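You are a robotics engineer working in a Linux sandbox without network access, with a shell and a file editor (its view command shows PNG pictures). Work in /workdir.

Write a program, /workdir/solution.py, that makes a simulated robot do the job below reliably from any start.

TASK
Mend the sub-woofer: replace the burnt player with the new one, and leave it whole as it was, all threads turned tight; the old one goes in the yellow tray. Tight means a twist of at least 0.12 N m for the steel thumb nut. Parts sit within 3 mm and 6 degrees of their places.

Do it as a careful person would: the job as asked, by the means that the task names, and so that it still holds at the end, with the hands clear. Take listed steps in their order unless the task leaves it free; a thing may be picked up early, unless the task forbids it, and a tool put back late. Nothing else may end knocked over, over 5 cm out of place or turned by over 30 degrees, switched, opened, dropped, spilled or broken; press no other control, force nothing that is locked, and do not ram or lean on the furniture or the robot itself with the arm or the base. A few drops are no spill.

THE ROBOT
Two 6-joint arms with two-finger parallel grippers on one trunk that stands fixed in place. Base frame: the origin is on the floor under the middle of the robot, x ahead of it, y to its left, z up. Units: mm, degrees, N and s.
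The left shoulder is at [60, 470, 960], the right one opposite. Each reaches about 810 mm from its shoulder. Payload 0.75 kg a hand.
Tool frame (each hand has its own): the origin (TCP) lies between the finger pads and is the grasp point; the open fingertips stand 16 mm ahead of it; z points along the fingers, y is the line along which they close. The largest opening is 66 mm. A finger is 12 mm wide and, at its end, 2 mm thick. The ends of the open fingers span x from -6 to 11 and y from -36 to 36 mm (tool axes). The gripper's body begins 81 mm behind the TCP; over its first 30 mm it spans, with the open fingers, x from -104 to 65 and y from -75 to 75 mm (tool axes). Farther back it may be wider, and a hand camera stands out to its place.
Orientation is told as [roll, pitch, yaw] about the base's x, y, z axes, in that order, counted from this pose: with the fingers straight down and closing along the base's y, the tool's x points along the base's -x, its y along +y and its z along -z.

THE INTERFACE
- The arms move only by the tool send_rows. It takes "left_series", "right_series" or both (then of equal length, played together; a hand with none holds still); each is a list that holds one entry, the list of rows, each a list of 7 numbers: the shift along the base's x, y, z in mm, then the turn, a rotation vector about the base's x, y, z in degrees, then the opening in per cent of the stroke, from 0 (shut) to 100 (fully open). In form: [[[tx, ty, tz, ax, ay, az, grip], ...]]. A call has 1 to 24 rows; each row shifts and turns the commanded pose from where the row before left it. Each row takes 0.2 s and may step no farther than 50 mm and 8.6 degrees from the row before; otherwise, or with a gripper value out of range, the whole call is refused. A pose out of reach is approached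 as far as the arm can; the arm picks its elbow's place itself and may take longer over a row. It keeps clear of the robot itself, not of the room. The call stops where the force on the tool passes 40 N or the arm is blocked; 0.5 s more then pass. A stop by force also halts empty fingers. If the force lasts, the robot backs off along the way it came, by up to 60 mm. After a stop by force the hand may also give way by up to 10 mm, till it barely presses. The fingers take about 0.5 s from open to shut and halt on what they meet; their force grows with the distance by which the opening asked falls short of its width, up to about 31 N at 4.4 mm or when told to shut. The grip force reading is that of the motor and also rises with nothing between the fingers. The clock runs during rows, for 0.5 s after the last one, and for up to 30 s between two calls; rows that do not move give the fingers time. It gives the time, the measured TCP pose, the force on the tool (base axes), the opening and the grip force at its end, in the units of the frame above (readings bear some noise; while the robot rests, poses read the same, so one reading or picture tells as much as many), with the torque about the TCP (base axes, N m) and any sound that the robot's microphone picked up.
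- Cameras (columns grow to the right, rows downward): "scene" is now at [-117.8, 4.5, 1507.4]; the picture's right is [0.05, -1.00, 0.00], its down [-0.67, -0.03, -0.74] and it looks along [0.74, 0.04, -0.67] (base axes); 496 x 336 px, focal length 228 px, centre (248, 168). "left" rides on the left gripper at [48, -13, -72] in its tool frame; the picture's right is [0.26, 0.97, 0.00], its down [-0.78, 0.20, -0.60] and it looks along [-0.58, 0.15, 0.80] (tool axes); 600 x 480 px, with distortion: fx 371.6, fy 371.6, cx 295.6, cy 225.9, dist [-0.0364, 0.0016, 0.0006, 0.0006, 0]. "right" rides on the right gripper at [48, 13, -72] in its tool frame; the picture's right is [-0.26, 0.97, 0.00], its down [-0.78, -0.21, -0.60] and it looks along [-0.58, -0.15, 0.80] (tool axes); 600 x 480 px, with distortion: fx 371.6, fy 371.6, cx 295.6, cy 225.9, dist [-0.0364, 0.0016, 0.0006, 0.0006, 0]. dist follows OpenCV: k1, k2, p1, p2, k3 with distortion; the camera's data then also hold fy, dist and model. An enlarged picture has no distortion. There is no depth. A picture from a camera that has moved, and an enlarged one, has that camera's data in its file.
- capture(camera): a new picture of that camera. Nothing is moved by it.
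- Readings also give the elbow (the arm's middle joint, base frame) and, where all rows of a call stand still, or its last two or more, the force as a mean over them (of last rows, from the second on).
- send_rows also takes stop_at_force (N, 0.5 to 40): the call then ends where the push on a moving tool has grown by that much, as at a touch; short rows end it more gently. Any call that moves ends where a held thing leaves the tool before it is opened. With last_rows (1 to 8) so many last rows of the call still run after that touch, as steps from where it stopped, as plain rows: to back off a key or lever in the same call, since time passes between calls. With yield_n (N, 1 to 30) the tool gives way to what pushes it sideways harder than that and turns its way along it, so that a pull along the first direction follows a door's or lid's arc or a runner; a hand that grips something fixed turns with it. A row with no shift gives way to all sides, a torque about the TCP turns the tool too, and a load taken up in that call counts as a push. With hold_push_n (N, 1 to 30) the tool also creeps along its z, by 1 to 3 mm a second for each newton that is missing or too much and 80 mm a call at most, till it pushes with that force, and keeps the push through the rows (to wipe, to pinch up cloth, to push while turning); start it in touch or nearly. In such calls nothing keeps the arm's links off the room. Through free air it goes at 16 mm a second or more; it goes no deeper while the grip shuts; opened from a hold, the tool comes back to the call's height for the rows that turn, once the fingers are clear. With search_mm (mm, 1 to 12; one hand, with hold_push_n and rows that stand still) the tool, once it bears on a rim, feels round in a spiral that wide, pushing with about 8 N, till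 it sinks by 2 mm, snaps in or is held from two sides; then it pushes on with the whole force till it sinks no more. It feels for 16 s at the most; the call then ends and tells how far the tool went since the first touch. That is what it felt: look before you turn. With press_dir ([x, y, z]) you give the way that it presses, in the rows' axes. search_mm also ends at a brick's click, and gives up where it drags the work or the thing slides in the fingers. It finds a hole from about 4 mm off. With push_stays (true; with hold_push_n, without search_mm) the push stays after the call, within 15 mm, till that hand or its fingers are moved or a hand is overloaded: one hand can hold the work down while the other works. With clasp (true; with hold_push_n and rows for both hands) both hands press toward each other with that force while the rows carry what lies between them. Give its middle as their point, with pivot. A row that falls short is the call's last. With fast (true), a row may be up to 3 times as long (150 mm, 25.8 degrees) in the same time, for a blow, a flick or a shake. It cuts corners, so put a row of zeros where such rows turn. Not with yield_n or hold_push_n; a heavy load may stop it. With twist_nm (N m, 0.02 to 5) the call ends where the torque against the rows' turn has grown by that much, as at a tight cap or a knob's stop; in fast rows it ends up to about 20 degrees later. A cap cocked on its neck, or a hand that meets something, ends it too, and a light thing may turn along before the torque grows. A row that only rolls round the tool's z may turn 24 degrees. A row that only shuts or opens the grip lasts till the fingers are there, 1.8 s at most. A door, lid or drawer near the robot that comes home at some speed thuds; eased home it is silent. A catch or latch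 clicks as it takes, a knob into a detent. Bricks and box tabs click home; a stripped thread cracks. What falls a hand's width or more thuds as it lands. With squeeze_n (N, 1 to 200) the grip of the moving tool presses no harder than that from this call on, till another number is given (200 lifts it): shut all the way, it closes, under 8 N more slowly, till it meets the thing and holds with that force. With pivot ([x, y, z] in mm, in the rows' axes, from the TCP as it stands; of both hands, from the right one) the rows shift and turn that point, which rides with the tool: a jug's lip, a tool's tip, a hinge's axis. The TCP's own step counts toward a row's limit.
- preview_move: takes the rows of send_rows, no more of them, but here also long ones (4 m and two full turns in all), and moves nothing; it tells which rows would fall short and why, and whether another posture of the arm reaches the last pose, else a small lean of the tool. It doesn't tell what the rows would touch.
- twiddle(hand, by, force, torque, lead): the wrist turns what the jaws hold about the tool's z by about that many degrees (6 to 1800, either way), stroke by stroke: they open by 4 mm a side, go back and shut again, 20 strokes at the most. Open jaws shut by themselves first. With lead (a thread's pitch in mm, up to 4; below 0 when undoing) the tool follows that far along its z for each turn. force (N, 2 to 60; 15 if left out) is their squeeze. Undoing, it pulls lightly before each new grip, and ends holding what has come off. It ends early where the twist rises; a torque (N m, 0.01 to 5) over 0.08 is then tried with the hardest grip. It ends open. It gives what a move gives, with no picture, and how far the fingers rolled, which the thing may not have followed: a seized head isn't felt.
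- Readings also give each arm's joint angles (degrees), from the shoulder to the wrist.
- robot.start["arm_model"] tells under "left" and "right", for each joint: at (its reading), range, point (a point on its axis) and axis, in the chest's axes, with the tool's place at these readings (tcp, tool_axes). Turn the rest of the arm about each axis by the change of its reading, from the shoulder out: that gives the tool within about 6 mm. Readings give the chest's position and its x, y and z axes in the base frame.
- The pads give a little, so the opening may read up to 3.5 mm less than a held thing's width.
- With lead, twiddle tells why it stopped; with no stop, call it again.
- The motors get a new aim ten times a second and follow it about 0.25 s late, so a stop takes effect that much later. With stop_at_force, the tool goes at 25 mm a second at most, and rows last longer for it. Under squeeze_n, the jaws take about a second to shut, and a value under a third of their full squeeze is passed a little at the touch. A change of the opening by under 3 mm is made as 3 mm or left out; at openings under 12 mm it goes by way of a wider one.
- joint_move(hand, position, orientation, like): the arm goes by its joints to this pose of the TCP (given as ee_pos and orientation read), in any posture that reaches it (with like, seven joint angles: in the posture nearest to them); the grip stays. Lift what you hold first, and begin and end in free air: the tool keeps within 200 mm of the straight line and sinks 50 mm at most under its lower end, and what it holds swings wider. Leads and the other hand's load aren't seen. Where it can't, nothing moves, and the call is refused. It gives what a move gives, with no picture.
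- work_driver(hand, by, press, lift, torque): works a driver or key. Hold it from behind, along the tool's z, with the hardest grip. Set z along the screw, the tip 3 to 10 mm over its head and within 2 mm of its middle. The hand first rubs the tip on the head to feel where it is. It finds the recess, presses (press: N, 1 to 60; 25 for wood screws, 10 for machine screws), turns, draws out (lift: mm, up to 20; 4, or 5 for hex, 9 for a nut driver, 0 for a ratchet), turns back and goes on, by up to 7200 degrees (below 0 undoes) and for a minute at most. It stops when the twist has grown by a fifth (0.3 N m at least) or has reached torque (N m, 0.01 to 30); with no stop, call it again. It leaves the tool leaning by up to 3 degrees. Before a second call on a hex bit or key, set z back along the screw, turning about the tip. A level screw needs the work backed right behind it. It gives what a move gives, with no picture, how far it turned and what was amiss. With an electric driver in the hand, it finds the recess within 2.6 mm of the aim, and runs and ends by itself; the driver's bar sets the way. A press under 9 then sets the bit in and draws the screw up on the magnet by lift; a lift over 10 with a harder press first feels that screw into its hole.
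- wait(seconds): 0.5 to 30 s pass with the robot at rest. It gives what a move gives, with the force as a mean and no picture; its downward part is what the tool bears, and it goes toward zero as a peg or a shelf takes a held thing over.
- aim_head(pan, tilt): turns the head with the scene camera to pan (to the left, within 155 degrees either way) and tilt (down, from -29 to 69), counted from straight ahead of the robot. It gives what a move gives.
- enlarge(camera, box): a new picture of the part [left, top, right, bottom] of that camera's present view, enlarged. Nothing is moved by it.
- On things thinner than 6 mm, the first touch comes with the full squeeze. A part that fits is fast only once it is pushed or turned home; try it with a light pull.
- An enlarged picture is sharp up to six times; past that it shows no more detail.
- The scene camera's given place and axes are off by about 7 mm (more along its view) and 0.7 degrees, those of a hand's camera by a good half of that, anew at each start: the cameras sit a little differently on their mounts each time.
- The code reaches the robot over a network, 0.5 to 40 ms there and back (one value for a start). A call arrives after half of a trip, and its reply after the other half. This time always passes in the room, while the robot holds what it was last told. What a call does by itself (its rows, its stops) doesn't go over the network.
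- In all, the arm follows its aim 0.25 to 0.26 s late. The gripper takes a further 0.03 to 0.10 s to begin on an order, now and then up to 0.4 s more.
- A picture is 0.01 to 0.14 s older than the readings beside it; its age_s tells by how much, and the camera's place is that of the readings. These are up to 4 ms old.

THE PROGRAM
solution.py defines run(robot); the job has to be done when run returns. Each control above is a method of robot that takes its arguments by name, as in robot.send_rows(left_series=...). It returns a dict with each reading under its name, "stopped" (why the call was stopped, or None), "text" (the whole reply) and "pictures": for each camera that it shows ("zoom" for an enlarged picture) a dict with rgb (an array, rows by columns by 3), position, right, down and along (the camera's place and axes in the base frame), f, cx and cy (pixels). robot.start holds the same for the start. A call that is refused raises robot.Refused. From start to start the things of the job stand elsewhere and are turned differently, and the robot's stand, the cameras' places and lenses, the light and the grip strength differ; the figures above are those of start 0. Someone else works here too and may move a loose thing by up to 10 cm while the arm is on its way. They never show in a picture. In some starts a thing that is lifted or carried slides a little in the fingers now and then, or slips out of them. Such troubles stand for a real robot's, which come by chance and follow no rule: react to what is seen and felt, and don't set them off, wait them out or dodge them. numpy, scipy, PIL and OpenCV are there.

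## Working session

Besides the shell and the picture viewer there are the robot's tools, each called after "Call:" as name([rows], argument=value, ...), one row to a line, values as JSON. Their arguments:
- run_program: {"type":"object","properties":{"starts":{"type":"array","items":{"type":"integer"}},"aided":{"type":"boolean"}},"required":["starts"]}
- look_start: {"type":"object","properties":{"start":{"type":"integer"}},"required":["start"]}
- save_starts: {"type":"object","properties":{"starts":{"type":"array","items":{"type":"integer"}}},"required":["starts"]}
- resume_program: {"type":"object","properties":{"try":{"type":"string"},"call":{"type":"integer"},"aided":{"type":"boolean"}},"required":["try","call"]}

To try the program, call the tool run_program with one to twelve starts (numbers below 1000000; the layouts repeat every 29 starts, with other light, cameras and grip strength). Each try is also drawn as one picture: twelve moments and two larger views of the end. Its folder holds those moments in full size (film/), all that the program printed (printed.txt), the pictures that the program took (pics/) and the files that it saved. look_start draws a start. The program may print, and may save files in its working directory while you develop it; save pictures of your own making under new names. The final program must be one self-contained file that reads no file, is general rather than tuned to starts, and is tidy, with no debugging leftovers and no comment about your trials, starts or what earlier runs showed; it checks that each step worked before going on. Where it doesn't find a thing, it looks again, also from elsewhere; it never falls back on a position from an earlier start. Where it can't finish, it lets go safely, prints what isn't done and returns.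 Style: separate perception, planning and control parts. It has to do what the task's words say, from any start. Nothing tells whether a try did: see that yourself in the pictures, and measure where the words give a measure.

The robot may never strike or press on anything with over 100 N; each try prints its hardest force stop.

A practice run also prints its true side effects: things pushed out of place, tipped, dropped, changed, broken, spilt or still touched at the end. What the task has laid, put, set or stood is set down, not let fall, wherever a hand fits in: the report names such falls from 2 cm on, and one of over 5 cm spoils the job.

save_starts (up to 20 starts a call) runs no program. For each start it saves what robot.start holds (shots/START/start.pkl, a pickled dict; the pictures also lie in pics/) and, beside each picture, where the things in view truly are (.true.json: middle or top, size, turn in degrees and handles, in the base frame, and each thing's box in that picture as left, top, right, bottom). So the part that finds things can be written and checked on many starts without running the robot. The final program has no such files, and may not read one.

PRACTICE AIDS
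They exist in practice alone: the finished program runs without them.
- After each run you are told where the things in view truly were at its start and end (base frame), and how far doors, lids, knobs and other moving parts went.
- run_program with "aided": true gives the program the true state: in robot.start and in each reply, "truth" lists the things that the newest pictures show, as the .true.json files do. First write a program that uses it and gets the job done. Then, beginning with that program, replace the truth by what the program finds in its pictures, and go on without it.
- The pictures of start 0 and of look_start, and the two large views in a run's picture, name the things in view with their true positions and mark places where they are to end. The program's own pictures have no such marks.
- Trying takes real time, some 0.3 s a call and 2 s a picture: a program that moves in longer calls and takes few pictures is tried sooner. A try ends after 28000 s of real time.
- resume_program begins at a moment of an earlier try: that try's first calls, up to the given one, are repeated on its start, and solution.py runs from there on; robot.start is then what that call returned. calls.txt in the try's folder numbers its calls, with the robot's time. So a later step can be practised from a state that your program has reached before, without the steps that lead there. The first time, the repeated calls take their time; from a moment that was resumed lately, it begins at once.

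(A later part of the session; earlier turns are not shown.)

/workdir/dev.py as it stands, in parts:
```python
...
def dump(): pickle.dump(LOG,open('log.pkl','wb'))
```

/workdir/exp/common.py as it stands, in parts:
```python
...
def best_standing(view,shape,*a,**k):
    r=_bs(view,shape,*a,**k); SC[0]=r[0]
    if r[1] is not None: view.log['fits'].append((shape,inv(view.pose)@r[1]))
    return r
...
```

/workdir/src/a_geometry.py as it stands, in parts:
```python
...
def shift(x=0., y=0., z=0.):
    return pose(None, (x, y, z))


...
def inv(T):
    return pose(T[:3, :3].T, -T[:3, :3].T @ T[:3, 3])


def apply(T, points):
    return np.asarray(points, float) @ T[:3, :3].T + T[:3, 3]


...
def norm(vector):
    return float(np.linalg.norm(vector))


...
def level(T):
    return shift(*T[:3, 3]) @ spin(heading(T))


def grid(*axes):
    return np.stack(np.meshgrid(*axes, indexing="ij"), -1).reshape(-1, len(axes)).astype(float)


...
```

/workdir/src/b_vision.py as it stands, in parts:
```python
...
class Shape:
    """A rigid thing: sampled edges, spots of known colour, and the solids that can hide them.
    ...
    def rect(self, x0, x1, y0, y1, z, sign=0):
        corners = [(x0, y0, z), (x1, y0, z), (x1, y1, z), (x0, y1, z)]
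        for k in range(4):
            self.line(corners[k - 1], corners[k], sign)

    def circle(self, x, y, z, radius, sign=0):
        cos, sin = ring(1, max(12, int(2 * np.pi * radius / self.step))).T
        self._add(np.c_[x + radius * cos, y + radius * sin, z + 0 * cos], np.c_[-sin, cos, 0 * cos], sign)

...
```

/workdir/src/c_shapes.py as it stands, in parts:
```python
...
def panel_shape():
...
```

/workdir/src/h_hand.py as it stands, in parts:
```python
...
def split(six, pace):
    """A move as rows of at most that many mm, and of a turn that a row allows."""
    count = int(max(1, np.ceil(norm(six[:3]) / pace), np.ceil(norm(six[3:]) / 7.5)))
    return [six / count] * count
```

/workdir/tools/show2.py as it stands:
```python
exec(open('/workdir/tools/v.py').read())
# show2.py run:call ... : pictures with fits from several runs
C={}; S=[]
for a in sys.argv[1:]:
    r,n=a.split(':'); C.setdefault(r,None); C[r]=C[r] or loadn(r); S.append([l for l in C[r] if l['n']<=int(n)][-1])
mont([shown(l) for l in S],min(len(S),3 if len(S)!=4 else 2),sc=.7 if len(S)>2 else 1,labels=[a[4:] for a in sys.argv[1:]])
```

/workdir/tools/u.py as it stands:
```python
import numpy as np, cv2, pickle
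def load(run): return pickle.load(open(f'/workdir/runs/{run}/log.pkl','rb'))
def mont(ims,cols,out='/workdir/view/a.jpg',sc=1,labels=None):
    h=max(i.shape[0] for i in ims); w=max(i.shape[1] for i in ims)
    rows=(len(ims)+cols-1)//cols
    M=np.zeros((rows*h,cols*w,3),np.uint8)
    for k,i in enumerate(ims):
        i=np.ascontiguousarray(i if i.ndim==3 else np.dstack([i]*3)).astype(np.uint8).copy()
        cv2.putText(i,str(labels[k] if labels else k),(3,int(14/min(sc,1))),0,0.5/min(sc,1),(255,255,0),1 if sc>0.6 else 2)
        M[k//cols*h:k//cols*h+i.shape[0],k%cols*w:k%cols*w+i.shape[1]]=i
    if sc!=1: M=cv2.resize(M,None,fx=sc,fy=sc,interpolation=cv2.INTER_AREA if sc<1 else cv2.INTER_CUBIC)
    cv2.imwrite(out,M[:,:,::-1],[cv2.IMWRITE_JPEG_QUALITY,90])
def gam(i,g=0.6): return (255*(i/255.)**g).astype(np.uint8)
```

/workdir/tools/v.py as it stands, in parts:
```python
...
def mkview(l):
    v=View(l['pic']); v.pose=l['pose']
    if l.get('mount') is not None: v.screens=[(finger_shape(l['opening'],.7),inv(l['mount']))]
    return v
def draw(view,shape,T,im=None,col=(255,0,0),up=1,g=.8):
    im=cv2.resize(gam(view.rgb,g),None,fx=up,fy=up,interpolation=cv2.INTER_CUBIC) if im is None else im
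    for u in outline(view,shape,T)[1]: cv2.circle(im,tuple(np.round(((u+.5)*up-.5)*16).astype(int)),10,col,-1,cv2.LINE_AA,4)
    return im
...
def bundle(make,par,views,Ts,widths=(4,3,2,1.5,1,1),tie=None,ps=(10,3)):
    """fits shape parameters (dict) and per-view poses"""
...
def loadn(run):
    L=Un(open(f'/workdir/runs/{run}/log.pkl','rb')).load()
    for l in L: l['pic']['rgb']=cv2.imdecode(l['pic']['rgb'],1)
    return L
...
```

View /workdir/view/a.jpg

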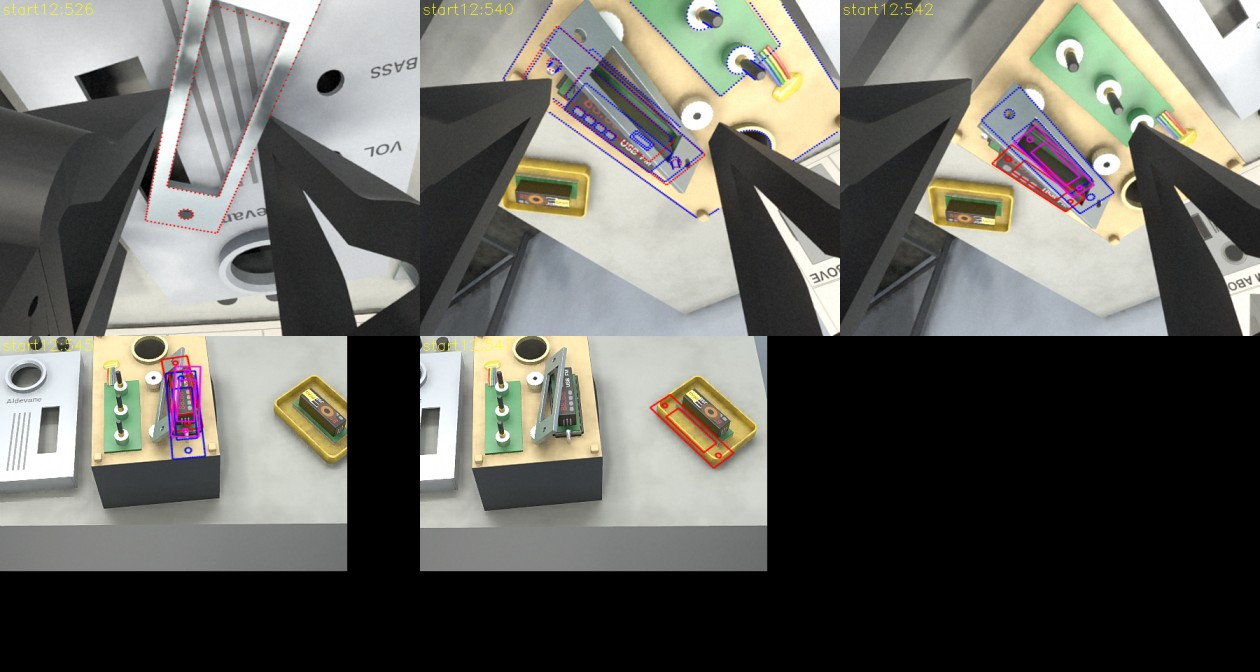

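```bash
cd /workdir && python3 - <<'E'
import re,glob,numpy as np
for f in sorted(glob.glob('runs/03[5-9]*/full.txt')+glob.glob('runs/04*/full.txt')):
    step=''
    for l in open(f):
        if 'STEP' in l: step=l.split('STEP')[1].strip()[:28]
        m=re.search(r'load (m\S+) n\d+ \[(.*?)\] w (\S+)',l)
        if m:
            v=np.array(m.group(2).split(),float)
            if abs(v[2])>1.2 or abs(v[4])>4 or abs(v[0])>3.5: print(f[5:-9],l.split()[0],step,m.group(1),v,m.group(3))
        if 'left the tool' in l: print(f[5:-9],l.split()[0],step,'LOST',l[15:40])
E
```

```text
035_start3 155 5 lift off the face panel LOST topped in row 2 (left han
035_start3 155 5 lift off the face panel LOST MISHAP stopped in row 2 (
035_start3 246 6 undo thumb nut 1 m0.61 [-0.4  0.3  2.4 -0.1  0.  -0.1] 19.7
035_start3 414 10 put in the new player m0.62 [ 2.5 -0.   4.8 -0.   3.   0.5] 20.9
035_start3 457 10 put in the new player m0.61 [ 0.1 -1.6  3.8 -1.3  1.3  0.8] 20.9
035_start3 490 10 put in the new player m0.68 [-1.5  0.2  1.9  0.3 -0.5 -0.4] 20.9
038_start10 257 5 lift off the face panel m0.63 [0.1 0.  1.3 0.6 2.7 0.6] 57.5
038_start10 498 9 put the burnt player in th m0.63 [-2.2  0.  -1.9  0.1 -1.  -0.1] 21.1
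038_start10 740 13 screw on and tighten thum LOST topped in row 2 (left han
038_start10 740 13 screw on and tighten thum LOST MISHAP stopped in row 2 (
038_start11 246 5 lift off the face panel m0.61 [0.  0.1 1.5 0.3 2.1 0.4] 57.3
038_start12 295 5 lift off the face panel m0.65 [ 0.4 -0.   1.8  0.1  3.   0.7] 57.4
038_start14 338 5 lift off the face panel m0.69 [-0.   0.3  4.1 -1.9 -0.7  2.7] 57.5
038_start14 426 6 undo thumb nut 1 m0.62 [ 1.9 -0.6 -4.6 -0.  -0.6  0.4] 19.4
038_start14 518 7 undo thumb nut 2 m0.51 [ 3.  -0.  -4.5  0.1 -0.  -0. ] 19.4
038_start14 579 9 put the burnt player in th m0.53 [-0.6  0.2  1.9 -0.5  2.6 -0.4] 20.7
038_start14 584 9 put the burnt player in th m0.56 [-0.3  0.2  2.7 -0.3  2.7 -0.2] 20.7
038_start14 591 9 put the burnt player in th m0.59 [-0.3  0.2  2.9 -0.1  2.8 -0.2] 20.7
038_start14 620 9 put the burnt player in th m0.52 [-1.2  0.2 -0.2 -0.6 -5.4 -0.2] 20.7
038_start3 225 5 lift off the face panel m0.66 [-0.2  0.1  0.2 -0.  -4.8  0.1] 57.4
038_start5 276 5 lift off the face panel m0.61 [-0.1 -0.   1.   0.3 -5.3  0.8] 57.5
040_start13 72 1 bring the sub-woofer withi m0.65 [-1.1  0.2  1.3  0.1 -0.7  0. ] 20.8
040_start14 363 6 undo thumb nut 1 m0.56 [-0.8  0.2  1.3 -0.   0.2  0. ] 19.4
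042_start0 530 11 put back the clamp frame m0.74 [-0.1 -0.  -0.2  0.   5.3 -0.1] 36.8
042_start10 570 10 put in the new player m0.62 [ 2.   0.  -2.6  0.1  0.3  0.3] 20.8
042_start10 582 10 put in the new player m0.59 [ 2.   0.1 -2.4  0.3  0.1  0.3] 20.8
042_start10 1034 15 press the face panel home m0.54 [-0.1  0.1  3.5 -1.4 -0.3  1.2] 57.5
042_start12 75 1 bring the sub-woofer withi m0.71 [ 0.5 -0.   7.4  0.7  2.5 -0.1] 20.9
042_start2 329 5 lift off the face panel m0.60 [-0.  -0.2  1.2  0.3 -5.5  0.9] 57.4
042_start2 1057 15 press the face panel home m0.52 [-0.   0.2 -0.   0.8  4.3  0.1] 57.4
042_start2 1097 15 press the face panel home m0.53 [ 0.   0.2 -0.1  1.   5.4  0.1] 57.4
042_start2 1125 15 press the face panel home m0.51 [ 0.1  0.2 -0.1  1.   6.   0. ] 57.4
042_start2 1138 15 press the face panel home m0.34 [ 1.6  0.5  6.7 -0.   0.2  1.4] 57.4
042_start24 242 5 lift off the face panel m0.61 [ 0.4 -0.1  1.5  0.1  3.6  0.4] 57.3
042_start24 497 10 put in the new player m0.57 [ 2.3  0.9 -3.1 -0.4  1.   0.2] 20.7
044_start12 264 5 lift off the face panel m0.62 [ 0.1  0.2  1.5 -0.4  1.2  0.4] 57.4
044_start12 533 11 put back the clamp frame LOST topped in row 24 (left ha
044_start16 298 5 lift off the face panel m0.56 [ 0.1 -0.4  0.9  0.3 -4.2  0.4] 57.4
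044_start16 471 8 lift off the clamp frame m0.77 [-4.7 -0.   2.2  2.4 -2.3  0.3] 36.8
044_start16 572 11 put back the clamp frame m0.77 [ 1.1 -0.3  2.3  0.1 -0.1  0.3] 36.8
044_start16 605 12 screw on thumb nut 1 m0.66 [ 0.1  0.   3.5 -0.1 -0.2 -0. ] 19.2
044_start16 1010 15 press the face panel home LOST topped in row 4 (left han
044_start2 338 5 lift off the face panel m0.61 [-0.1 -0.1  1.   0.1 -4.2  0.6] 57.4
044_start25 249 5 lift off the face panel m0.64 [ 0.1  0.1  1.8 -0.1  2.   0.6] 57.4
044_start4 540 10 put in the new player m0.65 [ 1.8 -0.6 -2.   0.9  0.2 -0.7] 20.8
044_start7 266 5 lift off the face panel m0.61 [ 0.3 -0.1  1.6  0.6  1.9  0.8] 57.3
044_start7 553 11 put back the clamp frame LOST topped in row 6 (left han
044_start7 596 11 put back the clamp frame m0.79 [ 1.4 -0.  -0.8  0.9  8.6 -0.1] 36.8
044_start7 1055 15 press the face panel home LOST topped in row 5 (left han
044_start8 504 10 put in the new player m0.62 [-1.6  0.3  2.3  0.3 -0.6 -0.6] 21.1
044_start8 534 10 put in the new player m0.66 [-2.   0.3  2.1  1.3 -1.5 -0.1] 20.7
```

```bash
cd /workdir && sed -n '/^class Fit\|^def refine/,$p' src/b_vision.py; grep -n "def level" -A6 src/a_geometry.py; grep -n "^def \|^class " src/a_geometry.py src/b_vision.py
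```

```text
class Fit:
    """A shape's pose in a camera, with how much of its outline the picture bears out."""

    def __init__(self, T, weights, covariance):
        self.T, self.covariance = T, covariance
        self.support, self.count = float(np.sum(weights)), len(weights)
        self.merit = self.support / (self.count + 10)


def outline(view, shape, T):
    """The visible edge points of a shape at T: places in the camera, pixels, normals, signs."""
    points, tangents, signs = shape.edges(inv(T)[:3, 3])
    points, tangents = apply(T, points), tangents @ T[:3, :3].T
    pixels = view.project(points)
    along = unit(view.project(points + .1 * tangents) - pixels)
    keep = (points[:, 2] > 15) & view.inside(pixels) & ~view.screened(points)
    return points[keep], pixels[keep], np.c_[along[:, 1], -along[:, 0]][keep], signs[keep]


def nearest_edges(view, pixels, normals, signs, width):
    """For each edge point: how far along its normal the picture's edge lies, and a weight."""
    span, step = np.ceil(2.5 * width) + 1, .5 if width < 3 else 1.
    offsets = np.arange(-span, span + .1, step)
    at = (pixels[:, None] + offsets[None, :, None] * normals[:, None]).astype(np.float32)
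    gx, gy = (cv2.remap(g, at[..., 0], at[..., 1], cv2.INTER_CUBIC) for g in view.gradients)
    nx, ny = normals[:, 0, None, None], normals[:, 1, None, None]
    across = gx * nx + gy * ny
    size = np.sqrt((across ** 2).mean(-1))
    parallel = np.sqrt(((gy * nx - gx * ny) ** 2).mean(-1)) < .5 * size + .5
    valid = (parallel & (across.sum(-1) * signs[:, None] >= 0))[:, 1:-1]
    before, here, after = size[:, :-2], size[:, 1:-1], size[:, 2:]
    peak = valid & (here > before) & (here >= after) & (here > 1.5)
    distance = offsets[1:-1] + step * np.clip(
        .5 * (before - after) / np.minimum(before - 2 * here + after, -1e-6), -.5, .5)
    weight = peak * here ** 2 / (here ** 2 + 12.) * np.exp(-.5 * (distance / width) ** 2)
    best = np.arange(len(pixels)), (weight * np.sqrt(here)).argmax(1)
    return distance[best], weight[best]


def refine(view, shape, prior, frame, spread, start=None, widths=(6, 4, 3, 2, 1.5, 1, 1, 1)):
    """Fits a shape's pose in the camera. `spread` is the doubt about the prior pose: three
    shifts and three turns along the axes of `frame`, which is given in the camera too."""
    T = prior if start is None else start
    stiffness, back = np.asarray(spread, float) ** -2, inv(frame)
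    for width in widths:
        points, pixels, normals, signs = outline(view, shape, T)
        if len(points) < 8:
            return Fit(T, [], np.diag(1 / stiffness))
        distance, weight = nearest_edges(view, pixels, normals, signs, width)
        change = back @ T @ inv(prior) @ frame
        state = gap(change, np.eye(4))
        slope = np.stack([((view.project(points + .05 * frame[:3, k]) - pixels) * normals).sum(1) / .05
                          for k in range(3)], 1)
        jacobian = np.c_[slope, np.radians(np.cross(apply(back, points) - state[:3], slope))]
        trust = weight / (.35 * width ** 2 * max(1, weight.sum() / 60))
        information = jacobian.T @ (jacobian * trust[:, None]) + np.diag(stiffness)
        step = np.linalg.solve(information, jacobian.T @ (trust * distance) - stiffness * state)
        T = frame @ moved(change, step) @ back @ prior
    return Fit(T, weight, np.linalg.inv(information))


def sectors(normals, signs):
    """The index into View.edge_maps for each edge point."""
    normals = normals * np.where(signs < 0, -1, 1)[..., None]
    sector = np.round(np.arctan2(normals[..., 1], normals[..., 0]) * 8 / np.pi).astype(int) % 16
    return np.where(signs == 0, 16 + sector % 8, sector)


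def thinned(count, most):
    return np.linspace(0, count - 1, min(count, most)).astype(int)


def swivel_guesses(view, shape, T, reach, rolls=(-5, 0, 5), keep=8, cell=3):
    """Poses of a shape that suit the picture if the camera looks up to `reach` pixels astray."""
    _, pixels, normals, signs = outline(view, shape, T)
    if len(pixels) < 8:
        return []
    some = thinned(len(pixels), 300)
    pixels, normals, signs = pixels[some], normals[some], signs[some]
    cells, spare = int(reach / cell) + 1, 30
    maps = np.pad(edge_maps(view.rgb, cell), [(0, 0)] + [(cells + spare,) * 2] * 2, constant_values=.15)
    middle, peaks = pixels.mean(0), []
    for roll in rolls:
        R = turn(roll * UP)[:2, :2]
        corners = np.round(((pixels - middle) @ R.T + middle) / cell).astype(int) + spare
        score = sum(maps[k, y:y + 2 * cells + 1, x:x + 2 * cells + 1]
                    for k, (x, y) in zip(sectors(normals @ R.T, signs), corners))
        peaks += [(score[y, x], roll, (x - cells) * cell, (y - cells) * cell)
                  for y, x in np.argwhere(score >= cv2.dilate(score, np.ones((5, 5))))]
    guesses = []
    for _, roll, dx, dy in sorted(peaks, reverse=True)[:keep]:
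        old, new = view.rays([middle, middle + (dx, dy)])
        guesses.append(pose(turn(np.degrees(np.cross(old, new))) @ turn(roll * old)) @ T)
    return guesses


def colour_match(view, shape, T):
    """How well the picture bears out the colours of a shape at T: the worst of them counts."""
    points = apply(T, shape.spots)
    pixels = view.project(points)
    seen = view.inside(pixels) & ~view.screened(points) & ~shape.hides(shape.spots, inv(T)[:3, 3])
    if not seen.any():
        return 1.
    found = colours([cv2.getRectSubPix(view.rgb, (3, 3), tuple(map(float, pixel))).mean((0, 1))
                     for pixel in pixels[seen]], view.white)
    tints = shape.tints[seen]
    return min(1., min(float(found[tint, tints == tint].mean()) for tint in set(tints)) / .7)


def overhead_guesses(view, shape, rest, centre, radius, headings, keep=10, cell=3):
    """Likely poses of a shape that lies as in `rest` on a level surface near the centre."""
    points, spots = apply(rest, shape.points), apply(rest, shape.spots)
    face = max(points[:, 2], key=lambda z: np.sum(np.abs(points[:, 2] - z) < 1))
    some = np.flatnonzero(np.abs(points[:, 2] - face) < 5)
    some = some[thinned(len(some), 140)]
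    normals = np.cross(shape.tangents[some] @ rest[:3, :3].T, -UP)
    painted = np.abs(spots[:, 2] - face) < 20
    marks = np.r_[points[some], spots[painted]]
    weights = np.r_[np.full(len(some), 1 / len(some)), np.full(painted.sum(), .6 / max(painted.sum(), 1))]

    extent = np.linalg.norm(marks[:, :2], axis=1).max()
    size = max(extent / 24, 1.2)  # of a cell, in mm
    cells, spare = int(radius / size) + 1, int(extent / size) + 2
    steps = np.arange(-(cells + spare) * cell, (cells + spare) * cell + 1) * size / cell
    rgb, seen = view.overhead(centre[0] + steps, centre[1] + steps, centre[2] + face)
    maps = np.r_[edge_maps(rgb, cell), colours(cv2.blur(rgb, (cell, cell))[::cell, ::cell], view.white)]
    maps[:, ~seen[::cell, ::cell]] = .15

    best, turned = np.zeros((2, 2 * cells + 1, 2 * cells + 1), np.float32)
    for angle in headings:
        R = turn(angle * UP)
        corners = np.round(marks @ R[:2].T / size).astype(int) + spare
        layers = np.r_[sectors(normals @ R[:2].T, shape.signs[some]), 24 + shape.tints[painted]]
        score = np.zeros_like(best)
        for layer, (x, y), weight in zip(layers, corners, weights):
            score += np.float32(weight) * maps[layer, y:y + 2 * cells + 1, x:x + 2 * cells + 1]
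        turned[score > best] = angle
        best = np.maximum(best, score)
    peaks = sorted(np.argwhere(best >= cv2.dilate(best, np.ones((7, 7)))), key=lambda at: -best[tuple(at)])
    return [shift(*centre) @ shift((x - cells) * size, (y - cells) * size) @ spin(turned[y, x]) @ rest
            for y, x in peaks[:keep]]


def best_standing(view, shape, guesses, rise=2., lean=.7):
    """Refines guesses of where a shape stands; gives the best one's score, from 0 to 1, and pose."""
    best, back = (0., None), inv(view.pose)
    for guess in guesses:
        fit = refine(view, shape, back @ guess, back @ shift(*guess[:3, 3]), (10, 10, rise, lean, lean, 10),
                     widths=(4, 3, 2, 1.5, 1, 1))
        score = fit.support / (fit.count + .1 * len(shape.points)) * colour_match(view, shape, fit.T)
        if score > best[0]:
            best = score, view.pose @ fit.T
    return best


def fit_fingers(views, shapes, told):
    """Fits the tool's pose in its camera to the fingers at several openings; gives a score and the pose."""
    def fit_all(views, T, widths):
        merits = []
        for view, shape in zip(views, shapes):
            fit = refine(view, shape, told, np.eye(4), (4, 4, 4, .4, .4, .4), T, widths)
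            T, widths, merits = fit.T, widths[-3:], merits + [fit.merit]
        return np.mean(merits), T

    plain = [view.silhouettes() for view in views]
    score, T = max((fit_all(plain, told @ shift(*start), (12, 8, 6, 4, 3, 2, 1.5, 1.5))
                    for start in grid(*[(0, -6, 6)] * 3)), key=lambda found: found[0])
    return score, fit_all(views, T, (1.5, 1, 1, 1))[1]


84:def level(T):
85-    return shift(*T[:3, 3]) @ spin(heading(T))
86-
87-
88-def grid(*axes):
89-    return np.stack(np.meshgrid(*axes, indexing="ij"), -1).reshape(-1, len(axes)).astype(float)
90-
src/a_geometry.py:17:def pose(rotation=None, place=(0, 0, 0)):
src/a_geometry.py:25:def shift(x=0., y=0., z=0.):
src/a_geometry.py:29:def turn(vector):
src/a_geometry.py:33:def spin(angle):
src/a_geometry.py:37:def motion(six):
src/a_geometry.py:41:def inv(T):
src/a_geometry.py:45:def apply(T, points):
src/a_geometry.py:49:def rotvec(T):
src/a_geometry.py:53:def gap(goal, now):
src/a_geometry.py:58:def moved(T, six):
src/a_geometry.py:63:def norm(vector):
src/a_geometry.py:67:def unit(vectors):
src/a_geometry.py:72:def wrap(angle, period=360.):
src/a_geometry.py:76:def heading(T):
src/a_geometry.py:80:def tilt(T):
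src/a_geometry.py:84:def level(T):
src/a_geometry.py:88:def grid(*axes):
src/a_geometry.py:92:def ring(radius, count):
src/b_vision.py:5:class View:
src/b_vision.py:74:def colours(rgb, white):
src/b_vision.py:83:def gradients(rgb, blur):
src/b_vision.py:88:def edge_maps(rgb, cell):
src/b_vision.py:102:class Shape:
src/b_vision.py:197:class Fit:
src/b_vision.py:206:def outline(view, shape, T):
src/b_vision.py:216:def nearest_edges(view, pixels, normals, signs, width):
src/b_vision.py:236:def refine(view, shape, prior, frame, spread, start=None, widths=(6, 4, 3, 2, 1.5, 1, 1, 1)):
src/b_vision.py:258:def sectors(normals, signs):
src/b_vision.py:265:def thinned(count, most):
src/b_vision.py:269:def swivel_guesses(view, shape, T, reach, rolls=(-5, 0, 5), keep=8, cell=3):
src/b_vision.py:293:def colour_match(view, shape, T):
src/b_vision.py:306:def overhead_guesses(view, shape, rest, centre, radius, headings, keep=10, cell=3):
src/b_vision.py:340:def best_standing(view, shape, guesses, rise=2., lean=.7):
src/b_vision.py:352:def fit_fingers(views, shapes, told):
```

```bash
cd /workdir && awk '$1>=955' runs/044_start16/full.txt | cut -c1-170 | head -40;  python3 tools/show2.py 044_start16:965 044_start16:967 044_start16:978 044_start16:1000 044_start21:490 044_start21:492
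```

```text
 959 1645   twists 4 5 1 5 4|(157) 2 5 1 5 7|(115) -0 -0 5 4 4|(73) 2 1 6 6 4|(29) 5 9 9 8(-5) 11|(-13) 7 6 8 10(-48) 12|(-56) 10 11 16 19(-79) 33|(-83) 16 13 12 12(-85) 
 961 1648 STEP 15 press the face panel home
 965 1657   see face panel 0.81 [-4.   2.5  0.9  0.3]
 967 1662   see face panel 0.29 False
 967 1662   ** MISHAP the face panel is not where it was expected ['bring', 'grasp', 'confirm']
 972 1670   see face panel 0.81 [ 0.4 -0.  -0.2 -0. ]
 976 1678   see face panel 0.82 [ 0.1 -0.6  0.3 -0. ]
 978 1683   see face panel 0.28 False
 978 1683   ** MISHAP the face panel is not where it was expected ['bring', 'grasp', 'confirm']
 983 1691   see face panel 0.81 [-0.2  0.1 -0.2  0.1]
 987 1700   see face panel 0.82 [ 0.1  0.3  0.2 -0.1]
 989 1704   see face panel 0.27 False
 989 1704   ** MISHAP the face panel is not where it was expected ['bring', 'grasp', 'confirm']
 994 1712   see face panel 0.82 [ 0.2 -0.3 -0.2  0.1]
 996 1717   leg left stance [0. 0. 0.] lean 10 [350. 335.] 100 False
 998 1721   see face panel 0.82 [-0.1 -0.2  0.2 -0. ]
 998 1721   leg left stance [0. 0. 0.] lean 10 [350. 335.] 100 False
1000 1726   see face panel 0.48 [ 0.4 -2.5  0.1 -0.1]
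1003 1730   load m0.47 n210 [-0.7 -0.6  0.8  0.8  0.7  0.3] w 57.4
1008 1735   pull (5, 16, 3.5) True Fmin -8.1 w 57.4
1009 1736   leg left stance [0. 0. 0.] lean 10 [350. 335.] 100 False
1010 1738   ! stopped in row 4 (left hand): the held thing left the tool; the commanded pose is now the measured one stopped in row 4 (left hand): the held thing left the
1010 1738   ** MISHAP the face panel is not where it was expected ['come_down', 'follow', 'send']
```

View /workdir/view/a.jpg

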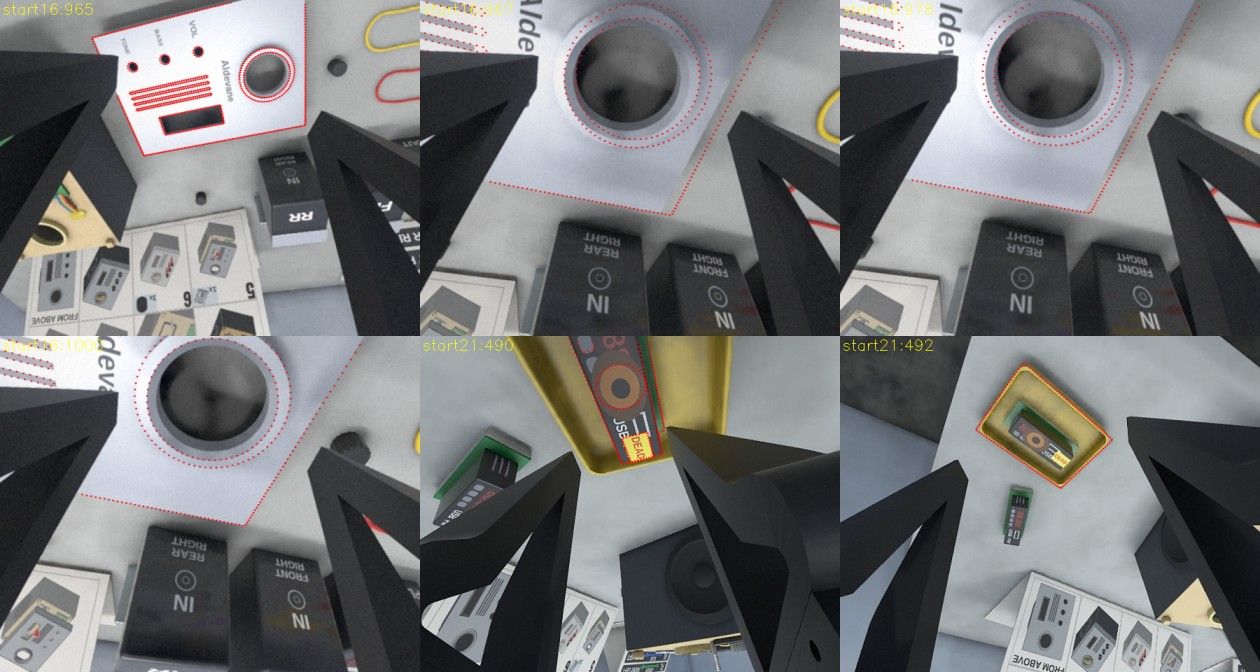

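```bash
cd /workdir && cat src/c_shapes.py; sed -n 30,86p src/b_vision.py; sed -n 102,195p src/b_vision.py; grep "see yellow" runs/04[24]*/full.txt | awk '{print $1,$2,$7}' | sed 's/runs.//;s/.full.txt://' | tr '\n' ';' | cut -c1-1500
```

```text
# ======================================================================================
# Perception: what the things look like. Each has its origin in the middle of its underside
# and its x along its length; in the sub-woofer, x points to the bass port.
# ======================================================================================

TIP = 16.  # from the TCP to the fingertips
DECK, PANEL_TOP = 110., 142.  # the heights of the board under the face panel, and of that panel
SHAFTS = [(-76., 38.), (-40., 38.), (-4., 38.)]
STUDS = [(-83., -38.), (23., -38.)]
CRADLE = (-30., -38.)
PORT = (62., 0.)
TRAY_FLOOR = 4.
THREAD_PITCH, THREAD_LENGTH = .8, 5.2


def finger_shape(opening, grown=0.):
    shape = Shape(.8)
    for side in (-1, 1):
        y = opening / 2 - .09
        front, rear, outer = np.array([[7.2, side * y, TIP], [-2.6, side * y, TIP - .19], [7.2, side * (y + 2.06), TIP]])
        for start, end in ((rear, rear + 40 * np.array([-.358, side * .1, -1])), (front, rear),
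                           (outer + 30 * np.array([.202, side * .438, -1]), outer)):
            inset = .5 * unit(end - start)
            shape.line(start + inset, end - inset, -side)
        normals = np.array([[0, 0, 1], [1, 0, .202], [-1, 0, .358], [0, -side, -.1], [0, side, .438], [0, 0, -1]])
        shape.hull(normals, (normals * [front, front, rear, front, outer, -80 * UP]).sum(1) + grown)
        y0, y1 = sorted((side * (y + 4), side * (y + 30)))
        shape.block(0, 28, y0, y1, -70, -36)
    return shape


def cabinet_shape():
    shape = Shape(2.)
    shape.rect(-104.6, 104.6, -74.6, 74.6, DECK)
    shape.block(-104.5, 104.5, -74.5, 74.5, 0, DECK)
    shape.block(-50, 50, -83, -74.5, 10, 100)
    shape.rect(-90.1, 13.4, 15.6, 61.8, 111.3, -1)
    shape.circle(*PORT, 116.5, 20.4, -1)
    shape.post(*PORT, DECK, 116.5, 24)
    for x, y in SHAFTS:
        shape.circle(x, y, 125.8, 8, 1)
        shape.post(x, y, DECK, 125.8, 8)
        shape.post(x, y, 135, 153, 3, -1)
    for x, y in STUDS:
        shape.post(x, y, 112, 133, 2.4, 0)
    for x, y in grid((-97, 97), (-67, 67)):
        shape.block(x - 4.5, x + 4.5, y - 4.5, y + 4.5, DECK, 117.5)
    ribs = Shape(2.)
    for x, y, dx, dy in ((0, 17.1, 42, 1.5), (0, -17.1, 42, 1.5), (44.15, 0, 1.5, 15), (-44.15, 0, 1.5, 15)):
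        ribs.rect(x - dx, x + dx, y - dy, y + dy, 0, -1)
        ribs.block(x - dx, x + dx, y - dy, y + dy, 0, 4)
    return shape.join(ribs, (*CRADLE, DECK))


def panel_shape():
    shape = Shape(2.5)
    shape.rect(-105, 105, -75, 75, 32)
    shape.block(-105, 105, -75, 75, -1, 32)
    for y in (12, 5, -2, -9):
        shape.rect(-90, 0, y - 2.5, y, 32, -1)
    shape.rect(-67.5, 7.5, -50.5, -25.5, 32, -1)
    for x, y in SHAFTS:
        shape.circle(x, y, 32, 5, -1)
    shape.circle(*PORT, 40, 29)
    shape.circle(*PORT, 40, 24.5)
    shape.post(*PORT, 32, 40, 29)
    shape.paint(GREY, grid((-97, 20, 97), (-65, 20, 65)), 32)
    return shape


def knob_shape():
    shape = Shape(1.2)
    shape.circle(0, 0, 15, 8)
    shape.circle(0, 0, 13.7, 8.9)
    shape.circle(0, 0, 0, 8.9, -1)
    shape.post(0, 0, 0, 13.7, 8.9, -1)
    shape.post(0, 0, 13.7, 15, 8)
    shape.paint(DARK, ring(5.5, 8), 15)
    return shape


def nut_shape():
    shape = Shape(1.)
    shape.circle(0, 0, 12, 10.6)
    shape.circle(0, 0, 3, 10.6)
    shape.circle(0, 0, 12, 2.75)
    shape.post(0, 0, 0, 12, 10.6)
    shape.paint(GREY, ring(6.5, 8), 12)
    return shape


def frame_shape():
    shape = Shape(2.)
    shape.rect(-63, 63, -19, 19, 4.5)
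    shape.rect(-37.5, 37.5, -12.3, 12.3, 4.5)
    for side in (-1, 1):
        shape.circle(53 * side, 0, 4.5, 3.6)
        shape.block(-63, 63, *sorted((12.3 * side, 19 * side)), 0, 4.5)
        shape.block(*sorted((37.5 * side, 63 * side)), -19, 19, 0, 4.5)
    return shape


def player_shape(new):
    shape = Shape(1.5)
    shape.rect(-34.9, 34.9, -10.6, 10.6, 33)
    shape.block(-34.9, 34.9, -10.6, 10.6, 9, 33)
    shape.rect(-42, 42, -15, 15, 9)
    shape.block(-42, 42, -15, 15, 0, 9)
    shape.paint(GREEN, np.r_[grid((-30, -10, 10, 30), (-13, 13)), grid((-39, 39), (-8, 8))], 9)
    for x in (-27.4, -19.5, -11.6, -3.7) if new else (-27.4,):
        shape.rect(x - 3.1, x + 3.1, -8.3, -3.7, 33, 1)
    if new:
        shape.rect(5.8, 21.2, 1.3, 7.5, 33, 1)
        shape.rect(7.2, 19.8, 2.7, 6.1, 33, -1)
        shape.paint(DARK, [(-32, 4), (-14, -2), (2, 6), (2, 0), (2, -6), (25, 3), (31, 3), (28, 7)], 33)
    else:
        shape.circle(-7.3, .6, 33, 9.5, 1)
        shape.rect(17.7, 35.5, -6, 6, 33, 1)
    return shape


def tray_shape():
    shape = Shape(3.)
    shape.rect(-60, 60, -42.5, 42.5, 21.5)
    shape.block(-60, 60, -42.5, 42.5, 0, 4)
    for side in (-1, 1):
        shape.block(-60, 60, *sorted((39.5 * side, 42.5 * side)), 0, 21.5)
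        shape.block(*sorted((57 * side, 60 * side)), -42.5, 42.5, 0, 21.5)
    shape.paint(YELLOW, grid((-45, -15, 15, 45), (-30, 30)), 14)
    return shape



    def pixels(self, points):
        """Pixels of points that are given in the world."""
        return self.project(apply(inv(self.pose), points))

    def rays(self, pixels):
        matrix = np.array([[self.focal[0], 0, self.centre[0]], [0, self.focal[1], self.centre[1]], [0, 0, 1]])
        flat = cv2.undistortPoints(np.asarray(pixels, float).reshape(-1, 1, 2), matrix, self.dist)
        return unit(np.c_[flat.reshape(-1, 2), np.ones(len(flat))])

    def inside(self, pixels, border=3):
        return (pixels > border).all(-1) & (pixels < np.array([self.width, self.height]) - 1 - border).all(-1)

    def screened(self, points):
        """Which points (camera frame) lie behind a known thing."""
        hidden = np.zeros(len(points), bool)
        for shape, T in self.screens:
            back = inv(T)
            hidden |= shape.hides(apply(back, points), back[:3, 3])
        return hidden

    def silhouettes(self):
        """The view with no edges but those between dark things and bright ones."""
        view = copy(self)
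        view.gradients = gradients(np.clip(self.rgb, .42 * self.white, .6 * self.white), .8)
        return view

    def overhead(self, xs, ys, level):
        """A level plane as seen from above (rows by ys, columns by xs), and where it is in sight."""
        x, y = np.meshgrid(xs, ys)
        points = apply(inv(self.pose), np.dstack([x, y, np.full(x.shape, level)]))
        pixels = self.project(points).astype(np.float32)
        crowding = (xs[1] - xs[0]) * self.focal[0] / max(np.median(points[..., 2]), 50)
        source = cv2.GaussianBlur(self.rgb, (0, 0), max(.4 * crowding, .3))
        sparse = points[::3, ::3]
        screened = self.screened(sparse.reshape(-1, 3)).reshape(sparse.shape[:2]).astype(np.uint8)
        screened = cv2.resize(cv2.dilate(screened, np.ones((3, 3))), x.shape[::-1]) > 0
        return (cv2.remap(source, pixels, None, cv2.INTER_LINEAR, borderMode=cv2.BORDER_REPLICATE),
                self.inside(pixels) & (points[..., 2] > 15) & ~screened)


DARK, GREY, YELLOW, GREEN = range(4)


def colours(rgb, white):
    """How much, from 0 to 1, pixels are of each of the colours above."""
    red, green, blue = np.moveaxis(np.asarray(rgb, np.float32) + 1, -1, 0)
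    most, least = np.maximum(np.maximum(red, green), blue), np.minimum(np.minimum(red, green), blue)
    return np.clip([(.84 - most / white) / .22, np.minimum((most / white - .32) / .25, (least / most - .74) / .08),
                    ((np.minimum(red, green) - blue) / most - .3) / .12,
                    (1 - np.maximum(red, blue) / green - .05) / .1], 0, 1)


def gradients(rgb, blur):
    smooth = cv2.GaussianBlur(rgb.astype(np.float32), (0, 0), blur)
    return cv2.Sobel(smooth, -1, 1, 0, scale=1 / 8), cv2.Sobel(smooth, -1, 0, 1, scale=1 / 8)

class Shape:
    """A rigid thing: sampled edges, spots of known colour, and the solids that can hide them.

    An edge's sign is +1 where the inside of an outline is the brighter side, -1 where it is
    the darker one, and 0 where that depends on the light or the background."""

    def __init__(self, step):
        self.step = step
        self.points, self.tangents, self.signs = np.zeros((0, 3)), np.zeros((0, 3)), np.zeros(0)
        self.spots, self.tints = np.zeros((0, 3)), np.zeros(0, int)
        self.hulls, self.posts, self.flanks, self.corners = [], [], [], []

    def _add(self, points, tangents, sign):
        self.points = np.r_[self.points, points]
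        self.tangents = np.r_[self.tangents, tangents]
        self.signs = np.r_[self.signs, np.broadcast_to(sign, len(points))]

    def line(self, start, end, sign=0):
        start, end = np.array(start, float), np.array(end, float)
        count = max(1, int(norm(end - start) / self.step))
        self._add(start + np.outer((np.arange(count) + .5) / count, end - start),
                  np.tile(unit(end - start), (count, 1)), sign)

    def rect(self, x0, x1, y0, y1, z, sign=0):
        corners = [(x0, y0, z), (x1, y0, z), (x1, y1, z), (x0, y1, z)]
        for k in range(4):
            self.line(corners[k - 1], corners[k], sign)

    def circle(self, x, y, z, radius, sign=0):
        cos, sin = ring(1, max(12, int(2 * np.pi * radius / self.step))).T
        self._add(np.c_[x + radius * cos, y + radius * sin, z + 0 * cos], np.c_[-sin, cos, 0 * cos], sign)

    def paint(self, tint, places, z):
        self.spots = np.r_[self.spots, np.c_[places, np.full(len(places), z)]]
        self.tints = np.r_[self.tints, [tint] * len(places)]

    def hull(self, normals, offsets):
        """A convex solid: all points p with normals @ p <= offsets."""
        self.hulls.append((np.array(normals, float), np.array(offsets, float) - .15))

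    def block(self, x0, x1, y0, y1, z0, z1):
        self.hull(np.r_[np.eye(3), -np.eye(3)], [x1, y1, z1, -x0, -y0, -z0])
        self.corners.append(grid((x0, x1), (y0, y1), (z0, z1)))

    def post(self, x, y, z0, z1, radius, sign=None):
        """An upright cylinder; given a sign, its two flanks count as edges."""
        self.posts.append((x, y, z0 + .15, z1 - .15, radius - .15))
        self.corners.append(np.array([(x + dx, y + dy, z) for dx, dy in ring(radius, 12) for z in (z0, z1)]))
        if sign is not None:
            self.flanks.append((x, y, z0, z1, radius, sign))

    def join(self, other, place):
        x, y, z = place
        self._add(other.points + place, other.tangents, other.signs)
        self.corners += [corners + place for corners in other.corners]
        self.hulls += [(normals, offsets + normals @ place) for normals, offsets in other.hulls]
        self.posts += [tuple(np.add(post, (x, y, z, z, 0))) for post in other.posts]
        self.flanks += [tuple(np.add(flank, (x, y, z, z, 0, 0))) for flank in other.flanks]
        return self

    def hides(self, points, eye):
        way = eye - points + 1e-7
        hidden = np.zeros(len(points), bool)
        for normals, offsets in self.hulls:
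            speed = way @ normals.T
            when = (offsets - points @ normals.T) / speed
            hidden |= np.where(speed < 0, when, 0).max(1, initial=0) < np.where(speed > 0, when, 1).min(1, initial=1)
        for x, y, z0, z1, radius in self.posts:
            off = points[:, :2] - (x, y)
            a, b = (way[:, :2] ** 2).sum(1), (off * way[:, :2]).sum(1)
            root = np.sqrt(np.maximum(b * b - a * ((off * off).sum(1) - radius ** 2), 0))
            low, high = (z0 - points[:, 2]) / way[:, 2], (z1 - points[:, 2]) / way[:, 2]
            enter = np.maximum(np.maximum((-b - root) / a, np.minimum(low, high)), 0)
            hidden |= enter < np.minimum(np.minimum((-b + root) / a, np.maximum(low, high)), 1)
        return hidden

    def edges(self, eye):
        """Points, tangents and signs of the edges that can be seen from the eye."""
        points, tangents, signs = [self.points], [self.tangents], [self.signs]
        for x, y, z0, z1, radius, sign in self.flanks:
            away = eye[:2] - (x, y)
            if norm(away) < 1.3 * radius:
                continue
            count = max(2, int(1.5 * (z1 - z0) / self.step))
            heights = z0 + (z1 - z0) * (np.arange(count) + .5) / count
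            for side in (-1, 1):
                angle = np.arctan2(away[1], away[0]) + side * np.arccos(radius / norm(away))
                points.append(np.outer(heights, UP) + (x + radius * np.cos(angle), y + radius * np.sin(angle), 0))
                tangents.append(np.tile(side * UP, (count, 1)))
                signs.append(np.full(count, sign))
        points, tangents, signs = map(np.concatenate, (points, tangents, signs))
        free = ~self.hides(points, eye)
        return points[free], tangents[free], signs[free]

042_start0 46 0.73;042_start0 48 0.71;042_start0 52 0.71;042_start0 84 0.71;042_start0 390 0.71;042_start0 429 0.64;042_start01106 1821 [-0.1;042_start1 46 0.70;042_start1 48 0.74;042_start1 58 0.75;042_start1 452 0.75;042_start1 489 0.63;042_start11087 1752 [-2.2;042_start10 46 0.70;042_start10 48 0.74;042_start10 54 0.75;042_start10 513 0.73;042_start10 550 0.75;042_start101204 1940 [-0.7;042_start12 46 0.74;042_start12 48 0.74;042_start12 52 0.74;042_start12 467 0.74;042_start12 501 0.56;042_start18 45 0.73;042_start18 47 0.71;042_start18 51 0.72;042_start18 437 0.69;042_start18 474 0.42;042_start181097 1822 [-2.7;042_start2 47 0.76;042_start2 49 0.75;042_start2 53 0.74;042_start2 532 0.73;042_start2 573 0.68;042_start24 47 0.76;042_start24 49 0.78;042_start24 53 0.78;042_start24 435 0.78;042_start24 475 0.69;042_start6 47 0.70;042_start6 49 0.75;042_start6 53 0.75;042_start6 436 0.75;042_start6 477 0.74;042_start61111 1829 [-1.2;044_start12 46 0.74;044_start12 48 0.74;044_start12 52 0.73;044_start12 455 0.73;044_start12 488 0.56;044_start16 52 0.73;044_start16 54 0.76;044_start16 58 0.76;044_start16 156 0.76;044_start16 482 0.73;044_start16 522 0.59;044_start2 47 0.76;044_start2 49 0.73;044_start2 53 0.73;044_start2 532 0.73;044_start2 570 0.68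;044_start21256 1983 [;044_start21 46 0.74;044_start21 48 0.80;044_start21 52 0.79;044_start21 449 0.80;044_start21 492 0.26;044_start21 496 0.25;044_start21 499 0.62;044_start21 501 0.66;044_start21 539 0.30;044_start21 543 0.31;04
```

```bash
cd /workdir && cat tools/v.py | head -60; cat mk.sh
```

```text
import sys,glob; sys.path[:0]=['/workdir/tools']
from u import *
exec(''.join(open(f).read() for f in sorted(glob.glob('/workdir/src/*.py'))))
def mkview(l):
    v=View(l['pic']); v.pose=l['pose']
    if l.get('mount') is not None: v.screens=[(finger_shape(l['opening'],.7),inv(l['mount']))]
    return v
def draw(view,shape,T,im=None,col=(255,0,0),up=1,g=.8):
    im=cv2.resize(gam(view.rgb,g),None,fx=up,fy=up,interpolation=cv2.INTER_CUBIC) if im is None else im
    for u in outline(view,shape,T)[1]: cv2.circle(im,tuple(np.round(((u+.5)*up-.5)*16).astype(int)),10,col,-1,cv2.LINE_AA,4)
    return im
def ortho(v,T,x0,x1,y0,y1,z,S=3,g=1):
    X,Y=np.meshgrid(np.arange(x0,x1,1/S),np.arange(y1,y0,-1/S)); uv=v.project(apply(T,np.dstack([X,Y,X*0+z]))).astype(np.float32)
    o=gam(cv2.remap(v.rgb,uv[...,0],uv[...,1],cv2.INTER_CUBIC),g); st=20 if S<4 else 10
    for x in range(-200,201,st):
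        if x0<x<x1: cv2.putText(o,str(x),(int((x-x0)*S)-10,o.shape[0]-3),0,.35,(255,0,255))
        for y in range(-200,201,st): cv2.circle(o,(int((x-x0)*S),int((y1-y)*S)),1,(255,0,255),-1)
    for y in range(-200,201,st): cv2.putText(o,str(y),(1,int((y1-y)*S)+4),0,.35,(255,0,255))
    return o
def truthpose(l,name,k=0):
    t=[t for t in l['truth'] if name in t['name'] and 'centre' in t][k]; return shift(*t['centre'][:2],t['foot_top_z'][0])@spin(t['yaw']+90)
def bundle(make,par,views,Ts,widths=(4,3,2,1.5,1,1),tie=None,ps=(10,3)):
    """fits shape parameters (dict) and per-view poses"""
    keys=list(par); x=np.array([par[k] for k in keys],float)+1e-3*np.arange(len(keys)); x0=x.copy(); Ts=list(Ts); n=len(x); tie=tie or list(range(len(views)))
    def allp(x,eye):
        s=make(**dict(zip(keys,x))); h=s.hides; s.hides=lambda p,e:np.zeros(len(p),bool); return s.edges(eye),h
    for wd in widths:
        m=max(tie)+1; H=np.diag(np.r_[np.full(n,1/25),np.tile([ps[0]**-2.]*3+[ps[1]**-2.]*3,m)]); b=np.r_[(x0-x)/25,np.zeros(6*m)]; sh=[]
        for v,T,i in zip(views,Ts,tie):
            eye=inv(T)[:3,3]; (P,D,S),h=allp(x,eye); Pc=apply(T,P); uv=v.project(Pc); t=unit(v.project(apply(T,P+.1*D))-uv); nn=np.c_[t[:,1],-t[:,0]]
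            ok=~h(P,eye)&v.inside(uv)&~v.screened(Pc)&(Pc[:,2]>15)
            if ok.sum()<5: sh.append(0); continue
            d,w=nearest_edges(v,uv[ok],nn[ok],S[ok],wd*(v.focal[0]/370)**.7); sh.append(w.mean()); J=np.zeros((ok.sum(),len(b)))
            f=lambda Q:((v.project(apply(T,Q))-uv)*nn).sum(1)[ok]/1e-5
            for k in range(n): J[:,k]=f(allp(x+1e-5*np.eye(n)[k],eye)[0][0])
            for k in range(6): J[:,n+6*i+k]=f(apply(motion(1e-5*np.eye(6)[k]),P))
            H+=J.T@(J*w[:,None]); b+=J.T@(w*d)
        dx=np.linalg.solve(H,b); x+=dx[:n]; Ts=[T@motion(dx[n+6*i:n+6*i+6]) for T,i in zip(Ts,tie)]
    sd=np.sqrt(np.diag(np.linalg.inv(H))); print(' '.join('%s=%.2f(%.2f)'%a for a in zip(keys,x,sd)),np.round(sh,2))
    return make(**dict(zip(keys,x))),Ts
class Un(pickle.Unpickler):
    def persistent_load(s,i): return globals()[i]
def loadn(run):
    L=Un(open(f'/workdir/runs/{run}/log.pkl','rb')).load()
    for l in L: l['pic']['rgb']=cv2.imdecode(l['pic']['rgb'],1)
    return L
def nview(l):
    v=View(l['pic']); v.pose=l['pose']; v.screens=l['screens']; return v
def shown(l):
    v=nview(l); im=gam(v.rgb,.8).copy()
    for (sh,T),c in zip(l['fits'][::-1],((255,0,0),(0,0,255),(255,0,255))): draw(v,sh,T,im,c)
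    return im
#!/bin/bash
# mk.sh exp_file|- [run step]: dev build, resuming before that step.  mk.sh final: plain build
cd /workdir
if [ "$1" = final ]; then cat src/*.py | sed -e :a -e '/^\n*$/{$d;N;ba' -e '}' > solution.py; else
cat src/*.py exp/common.py > solution.py; [ "$1" != - ] && cat $1 >> solution.py
if [ -n "$2" ]; then python3 -c "import zlib;print('STATE=',zlib.compress(open('runs/$2/state$3.pkl','rb').read()))" >> solution.py; grep -E "STEP $3 |END" $(ls runs/$2/full.txt runs/$2/printed.txt 2>/dev/null| head -1) | head -1; fi; fi
python3 -m py_compile solution.py
```

```bash
cd /workdir && cat > /tmp/p1.py <<'E'
exec(open('/workdir/tools/v.py').read())
import os
S=[]
for r in sorted(glob.glob('runs/04[024]_*')):
    r=r[5:]
    ns=[int(l.split()[0]) for l in open(f'runs/{r}/full.txt') if 'see face panel' in l]
    for l in loadn(r):
        if l['n'] in ns and l['fits'] and 'mount' in l:
            T=l['fits'][-1][1]
            if norm(apply(T,(62,0,40)))<170: S.append((r,l['n'],l['pic'],l['pose'],l['mount'],l['opening'],T))
pickle.dump(S,open('/tmp/pan.pkl','wb')); print(len(S))
E
python3 /tmp/p1.py; cat > /tmp/p2.py <<'E'
exec(open('/workdir/tools/v.py').read())
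S=pickle.load(open('/tmp/pan.pkl','rb')); sh=panel_shape(); V=[];Ts=[];ims=[];sc=[]
for r,n,pic,P,m,o,T in S:
    v=mkview(dict(pic=pic,pose=P,mount=m,opening=o)); s,W=best_standing(v,sh,[shift(*d)@level(P@T) for d in grid((0,-4,4),(0,-4,4))]); V.append(v); Ts.append(inv(P)@W); sc.append(s)
print(np.round(sc,2))
def mk(zl,rl,ri,ro):
    s=Shape(2.5); s.rect(-105,105,-75,75,32); s.circle(62,0,40,ro); s.circle(62,0,40,ri); s.circle(62,0,zl,rl,-1)
    for y in (12, 5, -2, -9): s.rect(-90, 0, y - 2.5, y, 32, -1)
    return s
s,T2=bundle(mk,dict(zl=29.,rl=24.45,ri=24.45,ro=28.9),V,Ts)
o=np.argsort(sc)[[0,1,3,5,12,25]]
mont([draw(V[i],s,T2[i])[:330,60:540] for i in o],3,sc=1)
E
python3 /tmp/p2.py
```

```text
53
[0.6  0.56 0.6  0.65 0.64 0.57 0.54 0.55 0.6  0.57 0.61 0.6  0.58 0.6
 0.63 0.63 0.61 0.68 0.56 0.07 0.65 0.58 0.6  0.05 0.6  0.65 0.65 0.63
 0.59 0.63 0.63 0.48 0.53 0.51 0.5  0.49 0.52 0.57 0.59 0.6  0.59 0.58
 0.64 0.66 0.57 0.6  0.6  0.61 0.62 0.6  0.61 0.58 0.6 ]
zl=33.54(0.03) rl=23.81(0.01) ri=24.94(0.01) ro=29.01(0.01) [0.77 0.65 0.79 0.83 0.8  0.73 0.62 0.73 0.77 0.67 0.79 0.79 0.69 0.79
 0.83 0.82 0.8  0.85 0.65 0.07 0.84 0.75 0.71 0.05 0.8  0.83 0.84 0.8
 0.7  0.81 0.84 0.66 0.63 0.71 0.7  0.68 0.74 0.75 0.69 0.8  0.75 0.69
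 0.83 0.83 0.8  0.8  0.81 0.82 0.83 0.83 0.68 0.78 0.75]
```

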